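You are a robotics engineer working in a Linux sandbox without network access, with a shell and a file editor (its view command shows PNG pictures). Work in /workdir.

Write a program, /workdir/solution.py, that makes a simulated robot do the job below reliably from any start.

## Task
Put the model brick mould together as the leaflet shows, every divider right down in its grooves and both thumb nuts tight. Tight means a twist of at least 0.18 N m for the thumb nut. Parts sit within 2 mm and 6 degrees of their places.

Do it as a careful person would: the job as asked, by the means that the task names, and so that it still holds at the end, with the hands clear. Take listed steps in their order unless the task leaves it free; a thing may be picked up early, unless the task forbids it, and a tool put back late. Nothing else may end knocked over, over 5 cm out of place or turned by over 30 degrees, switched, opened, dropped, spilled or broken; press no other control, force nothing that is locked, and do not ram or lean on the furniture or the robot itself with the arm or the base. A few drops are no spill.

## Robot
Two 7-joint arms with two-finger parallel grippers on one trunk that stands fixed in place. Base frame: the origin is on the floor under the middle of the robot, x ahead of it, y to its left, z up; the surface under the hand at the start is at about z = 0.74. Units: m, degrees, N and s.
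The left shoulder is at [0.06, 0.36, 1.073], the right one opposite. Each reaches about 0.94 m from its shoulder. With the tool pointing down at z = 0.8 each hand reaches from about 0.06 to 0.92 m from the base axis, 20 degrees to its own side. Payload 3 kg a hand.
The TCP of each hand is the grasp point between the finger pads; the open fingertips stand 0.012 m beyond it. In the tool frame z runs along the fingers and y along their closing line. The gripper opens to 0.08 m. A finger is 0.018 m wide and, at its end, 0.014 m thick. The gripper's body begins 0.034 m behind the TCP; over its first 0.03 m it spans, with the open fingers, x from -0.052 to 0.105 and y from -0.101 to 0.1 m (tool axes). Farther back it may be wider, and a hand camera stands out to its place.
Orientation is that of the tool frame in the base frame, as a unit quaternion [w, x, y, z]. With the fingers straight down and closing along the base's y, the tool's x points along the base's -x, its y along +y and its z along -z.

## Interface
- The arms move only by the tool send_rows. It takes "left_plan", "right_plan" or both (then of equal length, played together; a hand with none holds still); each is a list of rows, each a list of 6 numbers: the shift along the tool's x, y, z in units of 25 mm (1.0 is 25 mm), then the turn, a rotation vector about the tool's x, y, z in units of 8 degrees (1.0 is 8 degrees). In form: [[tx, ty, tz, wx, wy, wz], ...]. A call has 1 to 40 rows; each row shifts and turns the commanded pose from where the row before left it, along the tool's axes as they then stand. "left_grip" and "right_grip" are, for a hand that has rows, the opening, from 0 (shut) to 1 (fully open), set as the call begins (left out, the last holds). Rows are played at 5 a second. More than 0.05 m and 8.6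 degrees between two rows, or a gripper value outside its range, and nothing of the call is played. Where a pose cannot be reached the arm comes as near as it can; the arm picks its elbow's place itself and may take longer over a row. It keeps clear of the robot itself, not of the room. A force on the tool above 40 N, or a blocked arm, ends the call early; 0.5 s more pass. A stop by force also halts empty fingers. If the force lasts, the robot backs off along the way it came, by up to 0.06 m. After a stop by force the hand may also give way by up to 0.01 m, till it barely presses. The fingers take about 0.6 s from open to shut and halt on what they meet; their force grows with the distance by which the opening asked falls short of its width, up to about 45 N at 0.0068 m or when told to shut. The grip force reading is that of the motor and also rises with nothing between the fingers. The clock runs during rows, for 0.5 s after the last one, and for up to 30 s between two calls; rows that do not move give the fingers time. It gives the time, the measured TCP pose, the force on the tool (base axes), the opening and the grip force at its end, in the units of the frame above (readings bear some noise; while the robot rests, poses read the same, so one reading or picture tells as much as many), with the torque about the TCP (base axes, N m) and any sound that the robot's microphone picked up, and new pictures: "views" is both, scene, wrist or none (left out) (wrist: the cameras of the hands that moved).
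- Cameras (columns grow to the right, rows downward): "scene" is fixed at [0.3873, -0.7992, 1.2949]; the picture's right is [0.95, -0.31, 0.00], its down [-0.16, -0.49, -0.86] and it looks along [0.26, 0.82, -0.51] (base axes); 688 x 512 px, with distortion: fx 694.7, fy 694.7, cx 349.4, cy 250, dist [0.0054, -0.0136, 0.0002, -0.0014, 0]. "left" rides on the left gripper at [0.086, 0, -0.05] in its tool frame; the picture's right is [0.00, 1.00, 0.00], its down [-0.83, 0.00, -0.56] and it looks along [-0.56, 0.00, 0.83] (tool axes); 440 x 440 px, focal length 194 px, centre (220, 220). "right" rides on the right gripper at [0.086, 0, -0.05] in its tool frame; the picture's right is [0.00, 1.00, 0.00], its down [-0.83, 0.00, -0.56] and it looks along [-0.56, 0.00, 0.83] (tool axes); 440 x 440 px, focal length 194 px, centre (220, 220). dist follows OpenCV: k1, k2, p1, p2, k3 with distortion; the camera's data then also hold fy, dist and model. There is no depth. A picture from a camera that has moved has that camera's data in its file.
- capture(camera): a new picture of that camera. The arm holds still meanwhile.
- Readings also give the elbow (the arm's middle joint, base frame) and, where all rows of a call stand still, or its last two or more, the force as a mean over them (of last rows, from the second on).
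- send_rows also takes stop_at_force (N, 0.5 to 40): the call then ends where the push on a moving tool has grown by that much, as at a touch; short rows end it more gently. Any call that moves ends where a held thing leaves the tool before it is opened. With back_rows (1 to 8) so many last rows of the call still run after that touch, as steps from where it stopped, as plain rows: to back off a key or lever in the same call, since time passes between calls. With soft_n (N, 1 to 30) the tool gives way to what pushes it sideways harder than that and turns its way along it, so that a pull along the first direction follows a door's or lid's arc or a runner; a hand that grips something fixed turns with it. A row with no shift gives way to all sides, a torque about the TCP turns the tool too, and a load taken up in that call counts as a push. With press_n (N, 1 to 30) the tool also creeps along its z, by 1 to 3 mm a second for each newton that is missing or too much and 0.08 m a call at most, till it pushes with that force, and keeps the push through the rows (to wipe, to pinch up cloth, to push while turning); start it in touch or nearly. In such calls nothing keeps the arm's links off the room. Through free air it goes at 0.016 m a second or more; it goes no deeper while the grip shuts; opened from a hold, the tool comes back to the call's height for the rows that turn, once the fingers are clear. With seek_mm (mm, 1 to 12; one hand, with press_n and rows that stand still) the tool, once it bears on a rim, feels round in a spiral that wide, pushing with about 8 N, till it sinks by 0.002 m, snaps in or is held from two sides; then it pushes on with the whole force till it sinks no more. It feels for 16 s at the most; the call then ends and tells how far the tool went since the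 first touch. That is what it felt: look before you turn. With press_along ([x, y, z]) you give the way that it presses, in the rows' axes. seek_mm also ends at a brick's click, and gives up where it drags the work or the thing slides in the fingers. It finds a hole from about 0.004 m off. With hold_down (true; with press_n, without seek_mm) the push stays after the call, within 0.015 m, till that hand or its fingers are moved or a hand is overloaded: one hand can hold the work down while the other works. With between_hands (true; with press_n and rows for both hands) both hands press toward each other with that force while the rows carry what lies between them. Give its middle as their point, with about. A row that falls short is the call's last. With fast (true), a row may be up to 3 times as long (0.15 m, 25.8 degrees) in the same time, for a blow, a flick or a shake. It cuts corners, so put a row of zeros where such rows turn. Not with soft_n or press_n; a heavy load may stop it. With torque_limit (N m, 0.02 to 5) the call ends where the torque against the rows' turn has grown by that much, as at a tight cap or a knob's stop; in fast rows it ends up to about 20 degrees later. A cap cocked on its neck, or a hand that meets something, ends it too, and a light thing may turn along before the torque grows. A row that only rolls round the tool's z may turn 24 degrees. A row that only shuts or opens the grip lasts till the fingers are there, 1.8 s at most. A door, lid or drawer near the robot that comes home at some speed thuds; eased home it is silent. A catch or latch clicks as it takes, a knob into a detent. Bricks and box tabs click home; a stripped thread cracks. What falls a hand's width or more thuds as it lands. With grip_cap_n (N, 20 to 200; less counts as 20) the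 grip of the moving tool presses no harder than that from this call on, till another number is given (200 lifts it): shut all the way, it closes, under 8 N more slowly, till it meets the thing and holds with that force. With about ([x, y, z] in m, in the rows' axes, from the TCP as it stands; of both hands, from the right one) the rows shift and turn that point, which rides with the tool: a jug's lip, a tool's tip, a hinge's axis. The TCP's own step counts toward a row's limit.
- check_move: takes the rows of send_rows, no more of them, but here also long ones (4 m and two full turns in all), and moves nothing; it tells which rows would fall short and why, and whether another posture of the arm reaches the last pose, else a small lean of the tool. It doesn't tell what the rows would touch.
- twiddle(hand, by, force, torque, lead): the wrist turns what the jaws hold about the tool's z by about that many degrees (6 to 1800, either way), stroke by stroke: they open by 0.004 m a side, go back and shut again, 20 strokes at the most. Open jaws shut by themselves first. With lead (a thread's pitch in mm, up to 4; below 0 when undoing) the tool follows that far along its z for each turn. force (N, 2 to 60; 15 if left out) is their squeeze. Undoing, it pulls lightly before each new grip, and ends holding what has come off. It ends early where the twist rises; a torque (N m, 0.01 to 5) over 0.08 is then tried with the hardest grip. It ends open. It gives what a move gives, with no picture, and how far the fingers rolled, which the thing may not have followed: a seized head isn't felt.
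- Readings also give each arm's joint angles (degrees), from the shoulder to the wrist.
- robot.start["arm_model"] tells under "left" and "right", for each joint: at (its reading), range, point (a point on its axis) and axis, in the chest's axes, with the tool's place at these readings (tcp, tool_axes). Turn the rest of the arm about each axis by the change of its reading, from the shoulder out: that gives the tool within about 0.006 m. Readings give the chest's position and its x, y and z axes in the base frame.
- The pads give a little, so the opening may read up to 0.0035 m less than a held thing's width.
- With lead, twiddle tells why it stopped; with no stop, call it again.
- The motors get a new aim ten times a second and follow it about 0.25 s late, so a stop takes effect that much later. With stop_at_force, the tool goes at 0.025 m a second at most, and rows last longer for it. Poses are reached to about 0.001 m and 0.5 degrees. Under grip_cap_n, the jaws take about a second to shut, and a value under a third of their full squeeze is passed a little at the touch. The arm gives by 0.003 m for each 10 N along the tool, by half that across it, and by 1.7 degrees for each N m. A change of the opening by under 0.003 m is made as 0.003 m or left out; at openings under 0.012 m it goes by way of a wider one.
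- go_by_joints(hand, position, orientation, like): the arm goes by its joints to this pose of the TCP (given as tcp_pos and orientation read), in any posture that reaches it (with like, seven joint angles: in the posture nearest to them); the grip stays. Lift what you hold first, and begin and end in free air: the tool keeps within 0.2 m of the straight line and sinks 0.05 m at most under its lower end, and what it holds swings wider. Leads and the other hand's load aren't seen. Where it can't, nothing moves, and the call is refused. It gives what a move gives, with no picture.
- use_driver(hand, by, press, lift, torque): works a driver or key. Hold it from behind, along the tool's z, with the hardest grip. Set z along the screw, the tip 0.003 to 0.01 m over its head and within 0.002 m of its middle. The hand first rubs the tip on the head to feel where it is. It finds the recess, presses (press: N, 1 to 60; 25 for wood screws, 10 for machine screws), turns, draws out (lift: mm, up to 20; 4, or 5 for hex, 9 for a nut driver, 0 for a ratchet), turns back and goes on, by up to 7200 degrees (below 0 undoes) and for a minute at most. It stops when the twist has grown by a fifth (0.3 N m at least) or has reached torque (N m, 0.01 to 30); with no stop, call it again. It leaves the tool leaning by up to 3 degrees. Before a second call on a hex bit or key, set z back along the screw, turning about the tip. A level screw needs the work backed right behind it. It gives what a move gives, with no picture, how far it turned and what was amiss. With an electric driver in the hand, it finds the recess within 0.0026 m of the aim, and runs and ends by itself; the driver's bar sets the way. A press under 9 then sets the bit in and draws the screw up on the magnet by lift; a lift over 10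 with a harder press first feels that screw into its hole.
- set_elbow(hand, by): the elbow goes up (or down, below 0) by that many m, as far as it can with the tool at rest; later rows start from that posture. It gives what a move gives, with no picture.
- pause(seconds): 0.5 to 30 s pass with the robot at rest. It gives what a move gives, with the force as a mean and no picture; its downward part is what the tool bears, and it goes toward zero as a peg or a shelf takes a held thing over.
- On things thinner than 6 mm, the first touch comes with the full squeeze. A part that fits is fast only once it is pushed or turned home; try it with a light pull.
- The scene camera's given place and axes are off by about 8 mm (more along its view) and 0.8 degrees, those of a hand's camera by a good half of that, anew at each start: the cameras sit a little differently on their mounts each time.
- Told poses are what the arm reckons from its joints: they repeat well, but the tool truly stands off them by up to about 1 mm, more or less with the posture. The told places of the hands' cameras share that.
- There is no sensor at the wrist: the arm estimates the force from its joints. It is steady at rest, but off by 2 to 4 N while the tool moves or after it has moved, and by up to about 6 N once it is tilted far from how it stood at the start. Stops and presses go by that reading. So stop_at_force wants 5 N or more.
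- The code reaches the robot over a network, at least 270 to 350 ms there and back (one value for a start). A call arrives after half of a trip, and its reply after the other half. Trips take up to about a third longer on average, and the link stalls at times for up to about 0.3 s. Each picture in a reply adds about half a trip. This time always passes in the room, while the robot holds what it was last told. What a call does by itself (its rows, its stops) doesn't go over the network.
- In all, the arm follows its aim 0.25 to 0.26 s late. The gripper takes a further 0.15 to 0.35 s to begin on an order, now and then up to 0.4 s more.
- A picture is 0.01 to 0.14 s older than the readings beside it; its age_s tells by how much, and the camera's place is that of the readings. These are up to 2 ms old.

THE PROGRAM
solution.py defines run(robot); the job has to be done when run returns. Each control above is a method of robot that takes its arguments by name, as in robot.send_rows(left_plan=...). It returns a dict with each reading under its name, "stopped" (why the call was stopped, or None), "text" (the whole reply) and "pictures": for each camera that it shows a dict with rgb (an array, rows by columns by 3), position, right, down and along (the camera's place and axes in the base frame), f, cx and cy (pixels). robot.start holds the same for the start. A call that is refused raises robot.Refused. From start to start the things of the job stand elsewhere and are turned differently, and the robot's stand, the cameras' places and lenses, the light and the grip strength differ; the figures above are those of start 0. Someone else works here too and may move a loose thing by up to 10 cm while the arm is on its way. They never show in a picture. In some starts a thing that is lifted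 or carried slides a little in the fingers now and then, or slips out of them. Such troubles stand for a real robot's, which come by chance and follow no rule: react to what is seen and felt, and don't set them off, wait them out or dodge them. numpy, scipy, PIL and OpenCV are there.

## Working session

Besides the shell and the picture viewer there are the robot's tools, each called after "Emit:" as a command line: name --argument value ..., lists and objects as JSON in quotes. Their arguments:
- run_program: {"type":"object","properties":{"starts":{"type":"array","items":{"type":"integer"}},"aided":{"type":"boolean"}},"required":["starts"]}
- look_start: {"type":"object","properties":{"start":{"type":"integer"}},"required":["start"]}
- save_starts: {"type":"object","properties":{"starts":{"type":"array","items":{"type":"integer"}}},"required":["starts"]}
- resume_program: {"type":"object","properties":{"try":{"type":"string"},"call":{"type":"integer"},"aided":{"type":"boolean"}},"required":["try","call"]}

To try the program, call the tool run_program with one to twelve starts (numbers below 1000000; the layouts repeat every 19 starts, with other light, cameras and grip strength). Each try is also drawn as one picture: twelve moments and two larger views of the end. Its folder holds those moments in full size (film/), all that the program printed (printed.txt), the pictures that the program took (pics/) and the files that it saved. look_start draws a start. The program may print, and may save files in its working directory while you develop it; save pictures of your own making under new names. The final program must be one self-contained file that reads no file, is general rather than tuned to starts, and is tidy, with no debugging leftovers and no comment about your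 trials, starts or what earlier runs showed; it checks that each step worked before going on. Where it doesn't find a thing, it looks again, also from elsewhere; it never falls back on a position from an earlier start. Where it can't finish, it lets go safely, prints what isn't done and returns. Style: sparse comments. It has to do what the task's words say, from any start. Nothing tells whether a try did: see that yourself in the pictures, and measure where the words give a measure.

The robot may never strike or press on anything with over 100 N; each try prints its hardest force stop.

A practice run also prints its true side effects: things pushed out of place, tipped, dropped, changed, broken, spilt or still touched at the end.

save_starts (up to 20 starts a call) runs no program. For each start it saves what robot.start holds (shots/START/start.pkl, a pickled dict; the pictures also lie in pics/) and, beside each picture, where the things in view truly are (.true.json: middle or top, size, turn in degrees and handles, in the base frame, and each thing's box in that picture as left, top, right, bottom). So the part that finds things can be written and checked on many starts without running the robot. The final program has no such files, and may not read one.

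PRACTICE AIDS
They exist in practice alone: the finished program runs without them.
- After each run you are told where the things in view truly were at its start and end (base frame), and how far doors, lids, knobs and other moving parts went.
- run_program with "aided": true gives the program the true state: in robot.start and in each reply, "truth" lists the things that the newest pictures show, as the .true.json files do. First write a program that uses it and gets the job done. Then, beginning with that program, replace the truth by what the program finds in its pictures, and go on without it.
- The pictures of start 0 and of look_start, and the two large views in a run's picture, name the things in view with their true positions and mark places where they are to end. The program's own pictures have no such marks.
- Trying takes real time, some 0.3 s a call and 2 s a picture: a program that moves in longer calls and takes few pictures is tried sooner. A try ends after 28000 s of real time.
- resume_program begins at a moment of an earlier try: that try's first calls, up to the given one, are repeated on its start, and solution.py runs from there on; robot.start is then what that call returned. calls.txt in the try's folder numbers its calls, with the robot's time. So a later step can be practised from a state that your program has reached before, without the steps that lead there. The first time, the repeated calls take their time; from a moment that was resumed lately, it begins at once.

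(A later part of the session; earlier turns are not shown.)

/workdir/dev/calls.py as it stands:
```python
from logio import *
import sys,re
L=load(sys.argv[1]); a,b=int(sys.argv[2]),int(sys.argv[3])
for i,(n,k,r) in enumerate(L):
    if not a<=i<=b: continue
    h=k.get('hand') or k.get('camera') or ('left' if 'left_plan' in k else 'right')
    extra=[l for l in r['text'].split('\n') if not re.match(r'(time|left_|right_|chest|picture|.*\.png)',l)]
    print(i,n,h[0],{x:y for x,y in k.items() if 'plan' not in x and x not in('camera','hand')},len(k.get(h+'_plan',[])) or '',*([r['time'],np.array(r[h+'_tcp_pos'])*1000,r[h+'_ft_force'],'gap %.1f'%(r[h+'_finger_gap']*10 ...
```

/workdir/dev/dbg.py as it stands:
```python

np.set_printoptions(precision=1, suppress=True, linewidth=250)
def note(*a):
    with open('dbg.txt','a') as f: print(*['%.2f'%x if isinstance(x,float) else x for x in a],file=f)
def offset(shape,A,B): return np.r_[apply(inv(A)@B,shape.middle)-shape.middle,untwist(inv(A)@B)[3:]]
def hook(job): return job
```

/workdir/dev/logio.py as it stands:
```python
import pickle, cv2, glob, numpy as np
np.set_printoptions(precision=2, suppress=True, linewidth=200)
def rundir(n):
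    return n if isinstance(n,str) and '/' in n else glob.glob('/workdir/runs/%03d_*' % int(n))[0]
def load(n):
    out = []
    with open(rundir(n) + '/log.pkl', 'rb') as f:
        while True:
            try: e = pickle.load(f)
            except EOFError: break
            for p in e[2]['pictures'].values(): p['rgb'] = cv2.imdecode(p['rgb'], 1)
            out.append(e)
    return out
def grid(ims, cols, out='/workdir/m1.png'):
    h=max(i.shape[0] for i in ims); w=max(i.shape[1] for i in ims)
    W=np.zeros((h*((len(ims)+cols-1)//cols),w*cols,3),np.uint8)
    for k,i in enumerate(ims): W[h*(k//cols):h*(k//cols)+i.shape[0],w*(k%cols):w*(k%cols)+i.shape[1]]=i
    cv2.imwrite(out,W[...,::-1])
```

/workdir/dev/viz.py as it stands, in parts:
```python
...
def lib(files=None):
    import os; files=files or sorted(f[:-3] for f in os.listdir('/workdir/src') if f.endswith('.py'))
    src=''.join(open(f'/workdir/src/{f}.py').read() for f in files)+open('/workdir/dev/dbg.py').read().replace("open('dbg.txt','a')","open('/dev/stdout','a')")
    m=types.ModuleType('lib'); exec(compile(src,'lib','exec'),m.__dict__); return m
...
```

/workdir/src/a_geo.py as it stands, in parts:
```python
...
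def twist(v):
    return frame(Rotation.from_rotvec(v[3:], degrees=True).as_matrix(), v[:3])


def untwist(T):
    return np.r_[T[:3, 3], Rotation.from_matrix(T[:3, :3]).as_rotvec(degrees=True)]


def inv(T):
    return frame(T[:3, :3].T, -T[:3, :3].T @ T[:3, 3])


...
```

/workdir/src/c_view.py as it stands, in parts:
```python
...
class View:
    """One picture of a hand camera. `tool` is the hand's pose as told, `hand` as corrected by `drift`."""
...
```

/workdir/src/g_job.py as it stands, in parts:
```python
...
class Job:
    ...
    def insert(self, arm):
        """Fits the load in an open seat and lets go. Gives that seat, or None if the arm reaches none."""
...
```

```bash
cd /workdir; export OMP_NUM_THREADS=1 OPENBLAS_NUM_THREADS=1; ls runs/007_start7 runs/006_start7; python3 - <<'E'
import sys; sys.path.insert(0,'dev')
from logio import *
L=load('/workdir/runs/007_start7')
c=[(i,r) for i,(n,k,r) in enumerate(L) if n=='capture']
for i,r in c[11:13]:
    for t in r.get('truth',[])[:4]: print(i,t)
E
head -60 runs/007_start7/dbg.txt | cut -c1-140
```

```text
runs/006_start7:
calls.txt
film
film.png
log.pkl
pics
printed.txt
solution.py

runs/007_start7:
calls.txt
dbg.txt
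film
film.png
log.pkl
pics
printed.txt
solution.py
32 {'name': 'mould plate', 'centre': [0.666, -0.028, 0.768], 'size': [0.24, 0.1, 0.055], 'yaw': -77.0, 'tilt': 0, 'foot_top_z': [0.74, 0.795]}
32 {'name': 'slotted spine', 'centre': [0.667, -0.03, 0.777], 'size': [0.169, 0.004, 0.029], 'yaw': -77.0, 'tilt': 1, 'foot_top_z': [0.761, 0.792]}
32 {'name': 'mould divider', 'centre': [0.572, 0.328, 0.769], 'size': [0.045, 0.004, 0.039], 'yaw': -93.0, 'tilt': 0, 'foot_top_z': [0.75, 0.789]}
32 {'name': 'mould divider', 'centre': [0.566, 0.208, 0.769], 'size': [0.045, 0.004, 0.039], 'yaw': -93.0, 'tilt': 0, 'foot_top_z': [0.75, 0.789]}
40 {'name': 'mould plate', 'centre': [0.666, -0.028, 0.768], 'size': [0.24, 0.1, 0.055], 'yaw': -77.0, 'tilt': 0, 'foot_top_z': [0.74, 0.795]}
40 {'name': 'slotted spine', 'centre': [0.666, -0.028, 0.768], 'size': [0.169, 0.004, 0.029], 'yaw': -77.0, 'tilt': 0, 'foot_top_z': [0.753, 0.782]}
40 {'name': 'mould divider', 'centre': [0.572, 0.328, 0.769], 'size': [0.045, 0.004, 0.039], 'yaw': -93.0, 'tilt': 0, 'foot_top_z': [0.75, 0.789]}
40 {'name': 'mould divider', 'centre': [0.566, 0.208, 0.769], 'size': [0.045, 0.004, 0.039], 'yaw': -93.0, 'tilt': 0, 'foot_top_z': [0.75, 0.789]}
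right [666.66 -28.6  741.  ] -77.29822097537486
left [664.86 -29.14 739.62] -77.30019462679329
== spine left
slack (np.float64(39.68600389326372), 0, 0)
pick [772.16 257.51 748.79] -92.8925949674622 0.67
True gap 3.7 33.0 [-1.5  0.8 -0.5]
lift True 3.7 [-0.2  0.3  0.8]
held [-0.71  0.01  0.76  0.09  0.23  0.04] 0.82
carry True 3.7 None
plate [-0.   -0.16 -0.09 -0.01  0.02  0.04] 0.72
held [-0.48 -0.02  0.38 -0.03 -0.02 -0.03] 0.88
  z 3.0 True at [-1.14  1.13  3.95] F [-0.99 -0.29  1.7 ] 
  z 1.5 True at [-1.18  1.12  3.55] F [-3.87 -0.35  3.7 ] 
  z 0.0 True at [-1.33  1.47  2.45] F [-4.79 -0.76  4.1 ] 
  z 0.0 True at [-1.33  1.47  2.35] F [-4.67 -0.69  4.1 ] 
  z -1.0 True at [-1.48  1.6   2.15] F [-5.41 -1.24  5.7 ] 
  z -2.0 True at [-1.41  1.01  0.26] F [-1.37  0.31  1.6 ] 
open 13.799999999999999 [-0.9  1.3 -2.2]
end [-0.84 -0.06  0.89  0.01  0.07 -0.19] 0.91
== rail right
slack (np.float64(39.72596442902825), 3, 0)
pick [ 755.84 -337.04  747.26] -91.08342709460179 0.85
True gap 11.5 33.3 [-0.3 -1.  -0.1]
lift True 11.5 [ 0.6  0.1 -1.3]
held [ 0.46 -0.03  0.27  0.13 -0.39 -0.04] 0.87
carry True 11.5 None
plate [-0.01 -0.27 -0.01 -0.01 -0.01  0.14] 0.70
held [ 0.54 -0.02  0.48  0.15 -0.48 -0.03] 0.85
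  z 3.0 True at [-1.24 -0.26  2.79] F [ 0.47 -0.62  1.7 ] 
  z 1.5 True at [-0.41  0.08  0.28] F [ 1.96 -0.86 -1.5 ] 
  z 0.0 True at [-0.61 -0.3  -0.72] F [0.09 0.39 0.  ] 
  z 0.0 True at [-0.55 -0.27 -0.82] F [-0.4  0.5 -0.1] 
  z -1.0 True at [-0.4  -0.21 -1.31] F [ 2.04 -1.39  1.6 ] 
  z -2.0 True at [-0.5  -0.21 -1.31] F [1.16 0.15 1.8 ] 
open 15.7 [1.3 0.1 0. ]
end [-0.01  0.07 -0.18  0.19 -0.39 -0.04] 0.82
== rail right
slack (np.float64(25.656298980470545), 1, 0)
pick [ 821.13 -337.24  747.27] -91.02808015522565 0.75
True gap 11.700000000000001 32.7 [ 1.   0.9 -1.2]
lift False 0.0 [-0.7  0.   0. ]
held [-0.39  0.06  0.36 -0.11  0.56 -0.15] 0.33
carry True 0.0 None
plate [ 0.13 -0.4   0.51  0.   -0.01 -0.04] 0.67
held [-0.53 -0.34  1.29  0.57  0.56  0.06] 0.39
  z 3.0 True at [1.95 0.72 2.69] F [0.38 0.32 0.1 ] 
  z 1.5 True at [2.09 0.9  0.49] F [-0.52  0.43 -0.3 ] 
  z 0.0 True at [ 1.82  1.06 -0.61] F [-0.29  0.99 -0.1 ] 
  z 0.0 True at [ 1.72  1.08 -0.61] F [-0.19  0.97 -0.2 ] 
  z -1.0 True at [ 1.78  0.86 -1.71] F [-0.33  0.79 -0.2 ] 
  z -2.0 True at [ 1.82  1.06 -2.71] F [0.02 0.1  0.  ] 
open 4.0 [ 0.2 -0.1  0.2]
end [-0.04 -0.1  -0.18  0.1   0.09  0.08] 0.16
== divider left
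slack (np.float64(38.514811469331), 0, 1)
pick [564.7  207.46 751.67] -92.37072166244455 0.48
True gap 19.0 32.4 [1.1 0.9 0.2]
lift True 19.0 [1.2 1.9 0.4]
held [ 0.05 -0.8   0.57  0.68 -0.04  0.02] 0.62
carry True 19.0 None
```

```bash
cd /workdir; export OMP_NUM_THREADS=1 OPENBLAS_NUM_THREADS=1; cat > dev/track.py <<'E'
# commanded-vs-measured between consecutive captures of a hand with only plain rows between
import sys; sys.path.insert(0,'/workdir/dev')
from viz import *
m=lib()
L=load(sys.argv[1]); aim={}
for i,(n,k,r) in enumerate(L):
    if n=='send_rows':
        h='left' if 'left_plan' in k else 'right'
        if r['stopped'] or 'press_n' in k: aim.pop(h,None)
        elif h in aim:
            T=aim[h][0]
            for row in k[h+'_plan']: T=T@m.twist(np.array(row)*m.ROW)
            aim[h]=(T,aim[h][1])
    if n=='capture':
        h=k['camera']; v=m.View(None,r['pictures'][h],80)
        if h in aim: print(i,h[0],'moved',m.untwist(m.inv(aim[h][1])@aim[h][0])[:3],'err',np.round(m.untwist(m.inv(aim[h][0])@v.told),2).tolist())
        aim[h]=(v.told,v.told)
E
python3 dev/track.py /workdir/runs/010_start26 | sed -n '12,50p'
```

```text
30 l moved [ 199.    27.7 -189.3] err [-1.12, -0.59, -0.96, -0.23, 0.21, 0.07]
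32 l moved [-47.7 -62.9   0.5] err [-0.23, -0.34, 0.4, 0.1, -0.08, 0.2]
34 l moved [-48.7 -63.   -0.2] err [-0.0, -0.17, 0.55, -0.41, -0.11, -0.07]
36 l moved [-22.2 -74.6  86.3] err [0.31, -0.37, -1.46, -0.32, 0.14, -0.22]
38 l moved [62.5 -0.4 33.7] err [0.16, 0.51, 0.26, 0.08, -0.4, 0.32]
44 l moved [-292.6  -91.7  -32.3] err [-0.41, 1.15, 1.38, -0.04, 0.09, -0.05]
46 l moved [ 0.2 -1.6 47.1] err [-0.54, 0.05, 0.16, -0.0, 0.1, 0.1]
55 l moved [ 0.  -0.  -7.5] err [-0.74, -0.06, 0.25, -0.05, 0.02, -0.12]
64 l moved [-0.1  0.3 -7.7] err [0.13, -0.14, 0.86, 0.02, -0.0, 0.01]
70 l moved [ -0.   0. -28.] err [0.26, 0.3, -0.12, 0.01, -0.01, 0.01]
72 l moved [ -1.   -3.1 -17.6] err [-0.52, 0.12, 0.07, 0.08, -0.01, -0.05]
75 r moved [-40.9  54.3  85.7] err [0.64, -0.05, 0.78, -0.14, -0.01, 0.7]
77 r moved [62.  -0.8 30.9] err [-0.4, -0.11, 0.44, 0.24, -0.28, -0.41]
83 r moved [-302.2  117.8  -35. ] err [-0.03, -1.13, 0.13, -0.23, 0.05, 0.09]
85 r moved [ 1.5  1.6 49.8] err [0.32, 0.31, -0.23, -0.2, -0.03, -0.15]
94 r moved [ 0.1 -0.2 -8.3] err [-0.5, -0.59, 0.66, 0.03, 0.02, 0.04]
100 r moved [  0.  -0. -28.] err [-0.11, 0.37, 0.1, -0.01, -0.0, 0.02]
102 r moved [ -0.9  -3.1 -16.2] err [0.36, 0.16, 0.16, -0.15, 0.01, 0.02]
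104 r moved [ -27.3 -404.5   -6.8] err [0.64, 1.02, -1.97, 0.14, -0.36, -0.23]
106 r moved [63.  -0.7 33.1] err [0.66, 0.17, 0.39, -0.18, 0.04, 0.37]
112 r moved [ 306.9 -139.7  -35.8] err [1.05, 1.02, -0.22, 0.16, -0.29, 0.28]
114 r moved [-0.8 -0.4 49. ] err [0.0, -0.51, -4.53, -0.05, -0.14, -0.1]
123 r moved [ 0. -0. -3.] err [0.76, 0.51, 3.0, -0.71, -0.01, -0.75]
131 r moved [ -0.  -0. -28.] err [-0.99, 0.54, 2.86, -0.04, -0.02, -0.02]
133 r moved [  1.1  -3.2 -18.2] err [0.06, -0.67, -0.37, -0.46, -0.04, -0.08]
136 l moved [ 112.2 -201.7  -41.4] err [0.53, -0.85, -1.09, 0.13, -0.11, 0.01]
138 l moved [62.   0.8 32.5] err [0.09, 0.25, 0.21, -0.04, 0.08, -0.1]
144 l moved [ -44.9 -234.3  -34.4] err [1.09, 0.06, -0.06, 0.1, 0.02, -0.21]
146 l moved [ 0.8  1.2 26.2] err [-0.19, 0.39, -0.19, 0.22, -0.23, 0.2]
149 l moved [ 0.6 -0.3 30.5] err [-0.74, 0.31, -2.88, -0.27, 0.02, 0.05]
151 l moved [  0.3   0.2 -56.5] err [0.94, 0.08, 3.19, 0.12, 0.02, 0.03]
159 l moved [62.6 -2.2 31.3] err [0.08, -0.74, -0.02, 0.06, -0.12, 0.06]
165 l moved [-194.6  -56.   -43.2] err [1.28, 0.34, 0.89, -0.03, -0.01, -0.17]
167 l moved [-1.1 -0.4 25.6] err [-0.28, -0.19, 0.39, 0.14, 0.1, 0.08]
172 l moved [  0.    0.  -53.1] err [0.39, -0.13, 0.07, -0.0, -0.0, -0.0]
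180 l moved [61.1 -3.1 32.4] err [-0.5, -0.77, 0.67, 0.18, -0.12, -0.26]
186 l moved [-193.6  -56.6  -43.8] err [0.35, -0.39, 0.67, 0.01, 0.02, 0.2]
188 l moved [-0.1  0.3 25.3] err [-0.03, 0.14, -0.1, -0.05, 0.03, -0.24]
191 l moved [-0.3  0.1 30.4] err [-0.11, 0.49, -3.22, 0.32, -0.15, 0.21]
```

```bash
cd /workdir; export OMP_NUM_THREADS=1 OPENBLAS_NUM_THREADS=1; python3 dev/calls.py /workdir/runs/010_start26 110 118 100 | cut -c1-330; python3 - <<'E'
import sys; sys.path.insert(0,'dev')
from logio import *
L=load('/workdir/runs/010_start26')
print(L[113][2]['text']); print(np.array(L[113][1]['right_plan']))
grid([L[i][2]['pictures']['right']['rgb'] for i in (112,114,123)],3)
E
```

```text
110 send_rows r {} 4 267.7 [ 820.2 -337.1  792.8] [-1.4, -0.9, -0.7] gap 11.8  right joints allow a turn about the tool's z of: [40.0, -320.0]
111 send_rows r {} 30 274.6 [688.5 -25.5 838.5] [-0.3, -0.2, -0.3] gap 11.8  right joints allow a turn about the tool's z of: [210.0, -160.0]
112 capture r {}   taken
113 send_rows r {} 7 277.7 [689.4 -24.1 794. ] [0.0, -0.9, 7.3] gap 11.8  right joints allow a turn about the tool's z of: [210.0, -160.0]
114 capture r {}   taken
115 send_rows r {} 4 280.3 [691.4 -23.6 793.8] [1.9, -2.2, 15.6] gap 11.8  right joints allow a turn about the tool's z of: [210.0, -160.0]
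116 send_rows r {'stop_at_force': 7} 8 282.1 [692.5 -23.1 792. ] [-1.3, -0.2, 0.0] gap 11.8 stopped in row 5 (right hand): the force on the tool changed by as much as was asked; the commanded pose now lies on the row's line, as far along as the tool got right joints allow a turn about the tool's z of: [210.0, -160.0] stopped in 
117 capture r {}   taken
118 send_rows r {'press_n': 7, 'press_along': [-0.005003411871314005, 0.006549993655817614, 0.999966031149436]} 29 289.5 [694.3 -22.6 786.6] [-0.8, 0.4, 5.7] gap 11.8  right joints allow a turn about the tool's z of: [210.0, -160.0]
time: 277.7
left_tcp_pos: [0.43, 0.4788, 0.9977]
left_orientation: [0.0, -0.001, 1.0, -0.002]
left_ft_force: [1.2, 0.0, -0.9]
left_torque: [-0.04, 0.11, 0.05]
left_finger_gap: 0.08
left_grip_force: 0.1
left_joint angles: [-143.2, 36.4, 125.4, 151.3, -34.8, 57.2, 9.0]
left_elbow: [-0.0191, 0.5031, 1.356]
right_tcp_pos: [0.6894, -0.0241, 0.794]
right_orientation: [0.002, 0.782, -0.624, 0.002]
right_ft_force: [0.0, -0.9, 7.3]
right_torque: [-0.02, 0.01, 0.02]
right_finger_gap: 0.0118
right_grip_force: 39.1
right_joint angles: [7.0, 54.2, 26.9, 83.6, -29.4, 49.3, -59.1]
right_elbow: [0.353, -0.287, 1.198]
right joints allow a turn about the tool's z of: [210.0, -160.0]
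chest position: [-0.0002, -0.0002, 1.0731]
chest axes: [[1.0, 0.0, 0.0001], [0.0, 1.0, 0.0], [-0.0001, 0.0, 1.0]]
[[-0.04 -0.02 -0.04 -0.01  0.09 -0.05]
 [-0.    0.    0.4   0.   -0.    0.  ]
 [-0.    0.    0.4  -0.    0.   -0.  ]
 [-0.    0.    0.4  -0.   -0.   -0.  ]
 [-0.    0.    0.4  -0.    0.   -0.  ]
 [-0.    0.    0.4  -0.    0.   -0.  ]
 [ 0.    0.    0.    0.    0.    0.  ]]
```

View /workdir/m1.png

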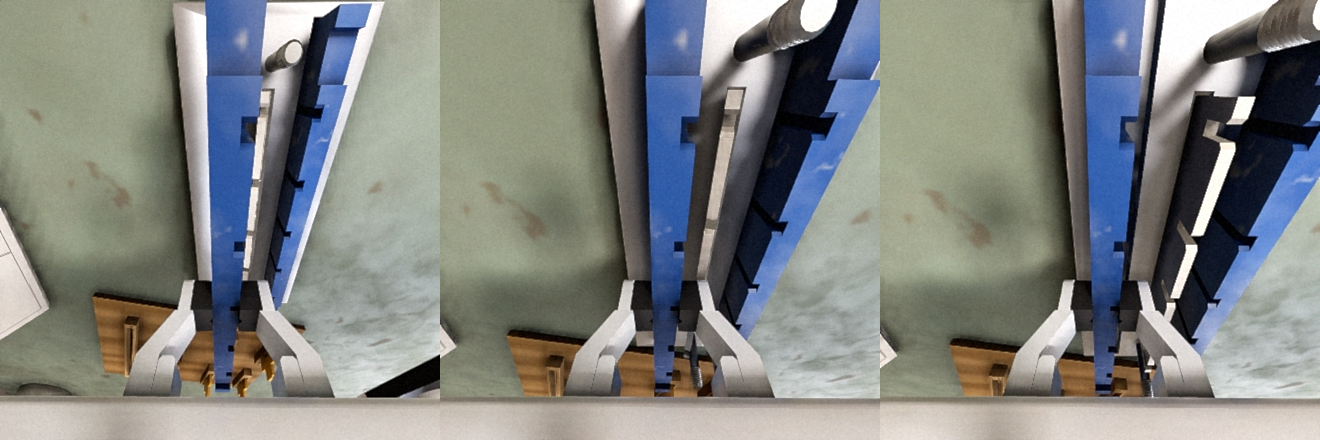

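```bash
cd /workdir; export OMP_NUM_THREADS=1 OPENBLAS_NUM_THREADS=1; python3 dev/calls.py /workdir/runs/010_start19 45 55 10 | cut -c1-150; python3 - <<'E'
import sys; sys.path.insert(0,'dev')
from logio import *
L=load('/workdir/runs/010_start19')
L2=load('/workdir/runs/010_start26')
pic=lambda L,i:list(L[i][2]['pictures'].values())[0]['rgb']
grid([pic(L,i) for i in (49,52,54)]+[pic(L2,i) for i in (97,100,102)],3)
E
```

```text
45 send_rows l {} 7 125.0 [694.3  21.4 784. ] [0.5, 0.2, -0.8] gap 3.6  left joint
46 capture l {}   taken
47 send_rows l {} 2 127.0 [694.3  21.4 784.1] [0.6, 0.2, -0.6] gap 3.6  left joint
48 send_rows l {'stop_at_force': 7} 8 129.4 [694.8  22.3 776.6] [1.2, 0.8, 0.7] gap 3.6 stopped in row 8 (left hand): the force on the tool changed by
49 capture l {}   taken
50 send_rows l {'left_grip': 0.175} 3 131.9 [694.8  22.3 776.6] [0.9, 0.2, 0.1] gap 13.8  left joint
51 send_rows l {} 6 133.9 [694.5  22.6 804.1] [0.0, -1.4, -0.7] gap 13.8  left joint
52 capture l {}   taken
53 send_rows l {'left_grip': 1.0} 15 138.3 [696.6  20.4 825. ] [-0.1, 0.5, 0.2] gap 80.1  left joint
54 capture l {}   taken
55 send_rows l {'left_grip': 1.0} 17 143.3 [686.9  -8.7 872.4] [0.2, -0.3, -0.4] gap 80.1  left joint
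```

View /workdir/m1.png

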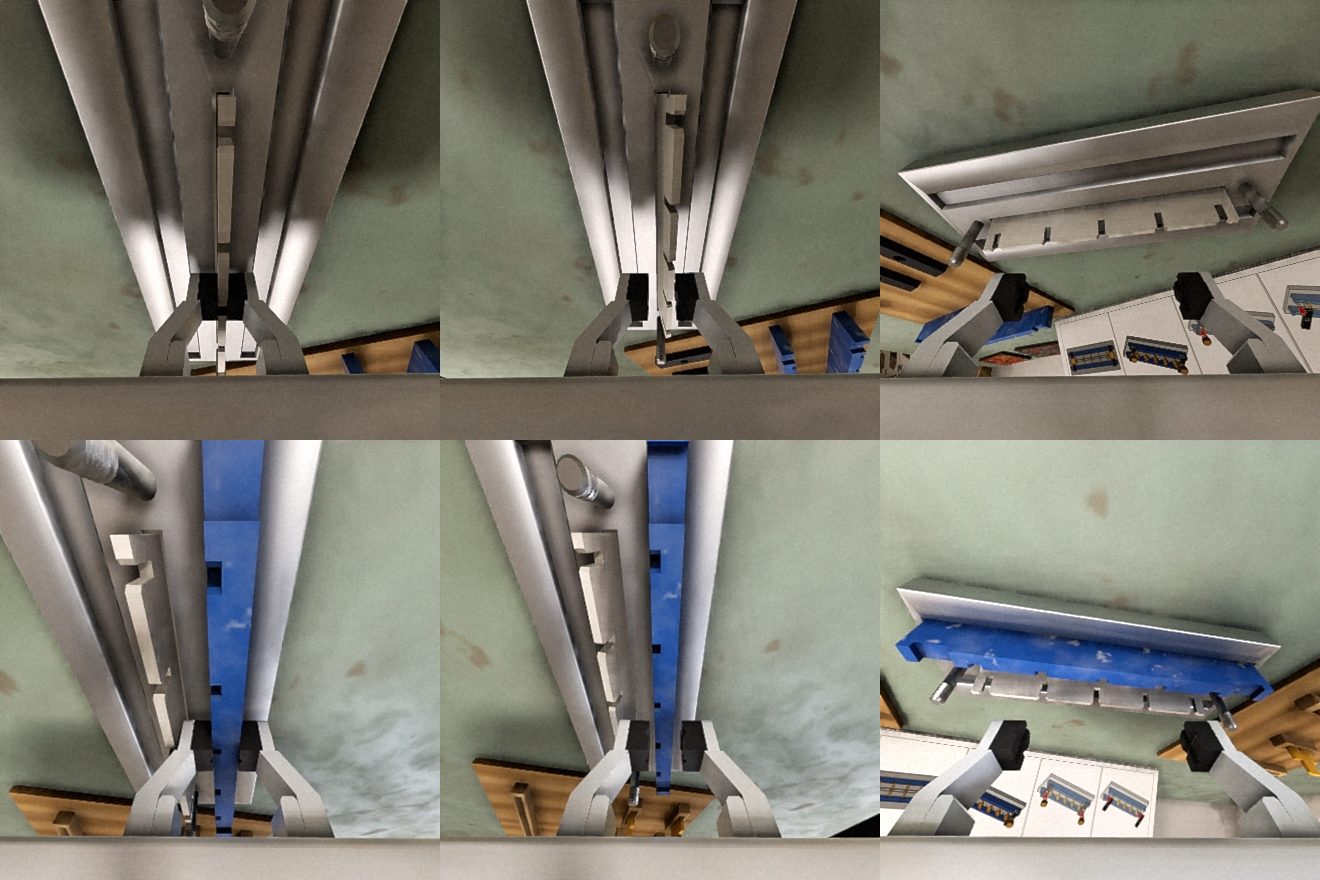

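```bash
cd /workdir; export OMP_NUM_THREADS=1 OPENBLAS_NUM_THREADS=1; grep -n 'pick divider\|down div' runs/010_start26/dbg.txt | head -8 | cut -c1-150; python3 - <<'E'
import sys; sys.path.insert(0,'dev')
from logio import *
L=load('/workdir/runs/010_start26')
caps=[i for i,(n,k,r) in enumerate(L) if n=='capture']
pic=lambda i:list(L[i][2]['pictures'].values())[0]['rgb']
up=lambda i,a,b,w:cv2.resize(pic(i)[b:b+w,a:a+w],(440,440),interpolation=cv2.INTER_CUBIC)
grid([up(138,130,130,180),up(144,110,130,220),up(146,110,150,220),up(149,110,150,220),up(151,110,150,220),up(159,110,130,220)],3)
E
```

```text
127:pick divider left 0 True q 0.59 [-0.2  0.7  0.5  0.3 -0.  -0. ] hand [630.1 206.1 787.9  -2.8  -0.    0. ] open 36 [ 0.  0. 38.]
139:down divider [470.  30. 740.] 0.00 [470.   30.1 778.1  -0.1   0.2   0.4] left 10.8
141:pick divider left 0 True q 0.65 [-0.4  0.4  0.3  0.   0.  -0.1] hand [470.  30. 778.   0.   0.   0.] open 36 [ 0.  0. 38.]
154:down divider [470.  30. 740.] 0.00 [469.9  30.  777.7   0.2  -0.1   0.3] left 7.0
156:pick divider left 0 True q 0.72 [-1.1  0.1  0.3  0.  -0.  -0.1] hand [470.  30. 778.   0.   0.   0.] open 36 [ 0.  0. 38.]
168:down divider [470.  30. 740.] 0.00 [469.9  29.9 778.2   0.   -0.2   0.3] left 7.2
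170:pick divider left 0 True q 0.74 [-0.8 -0.1  0.3 -0.   0.   0.1] hand [470.  30. 778.   0.   0.   0.] open 36 [ 0.  0. 38.]
183:pick divider left 0 True q 0.58 [ 0.2  0.1  0.7  0.1 -0.  -0. ] hand [564.8 209.2 787.6  -2.8  -0.    0.2] open 36 [ 0.  0. 38.]
```

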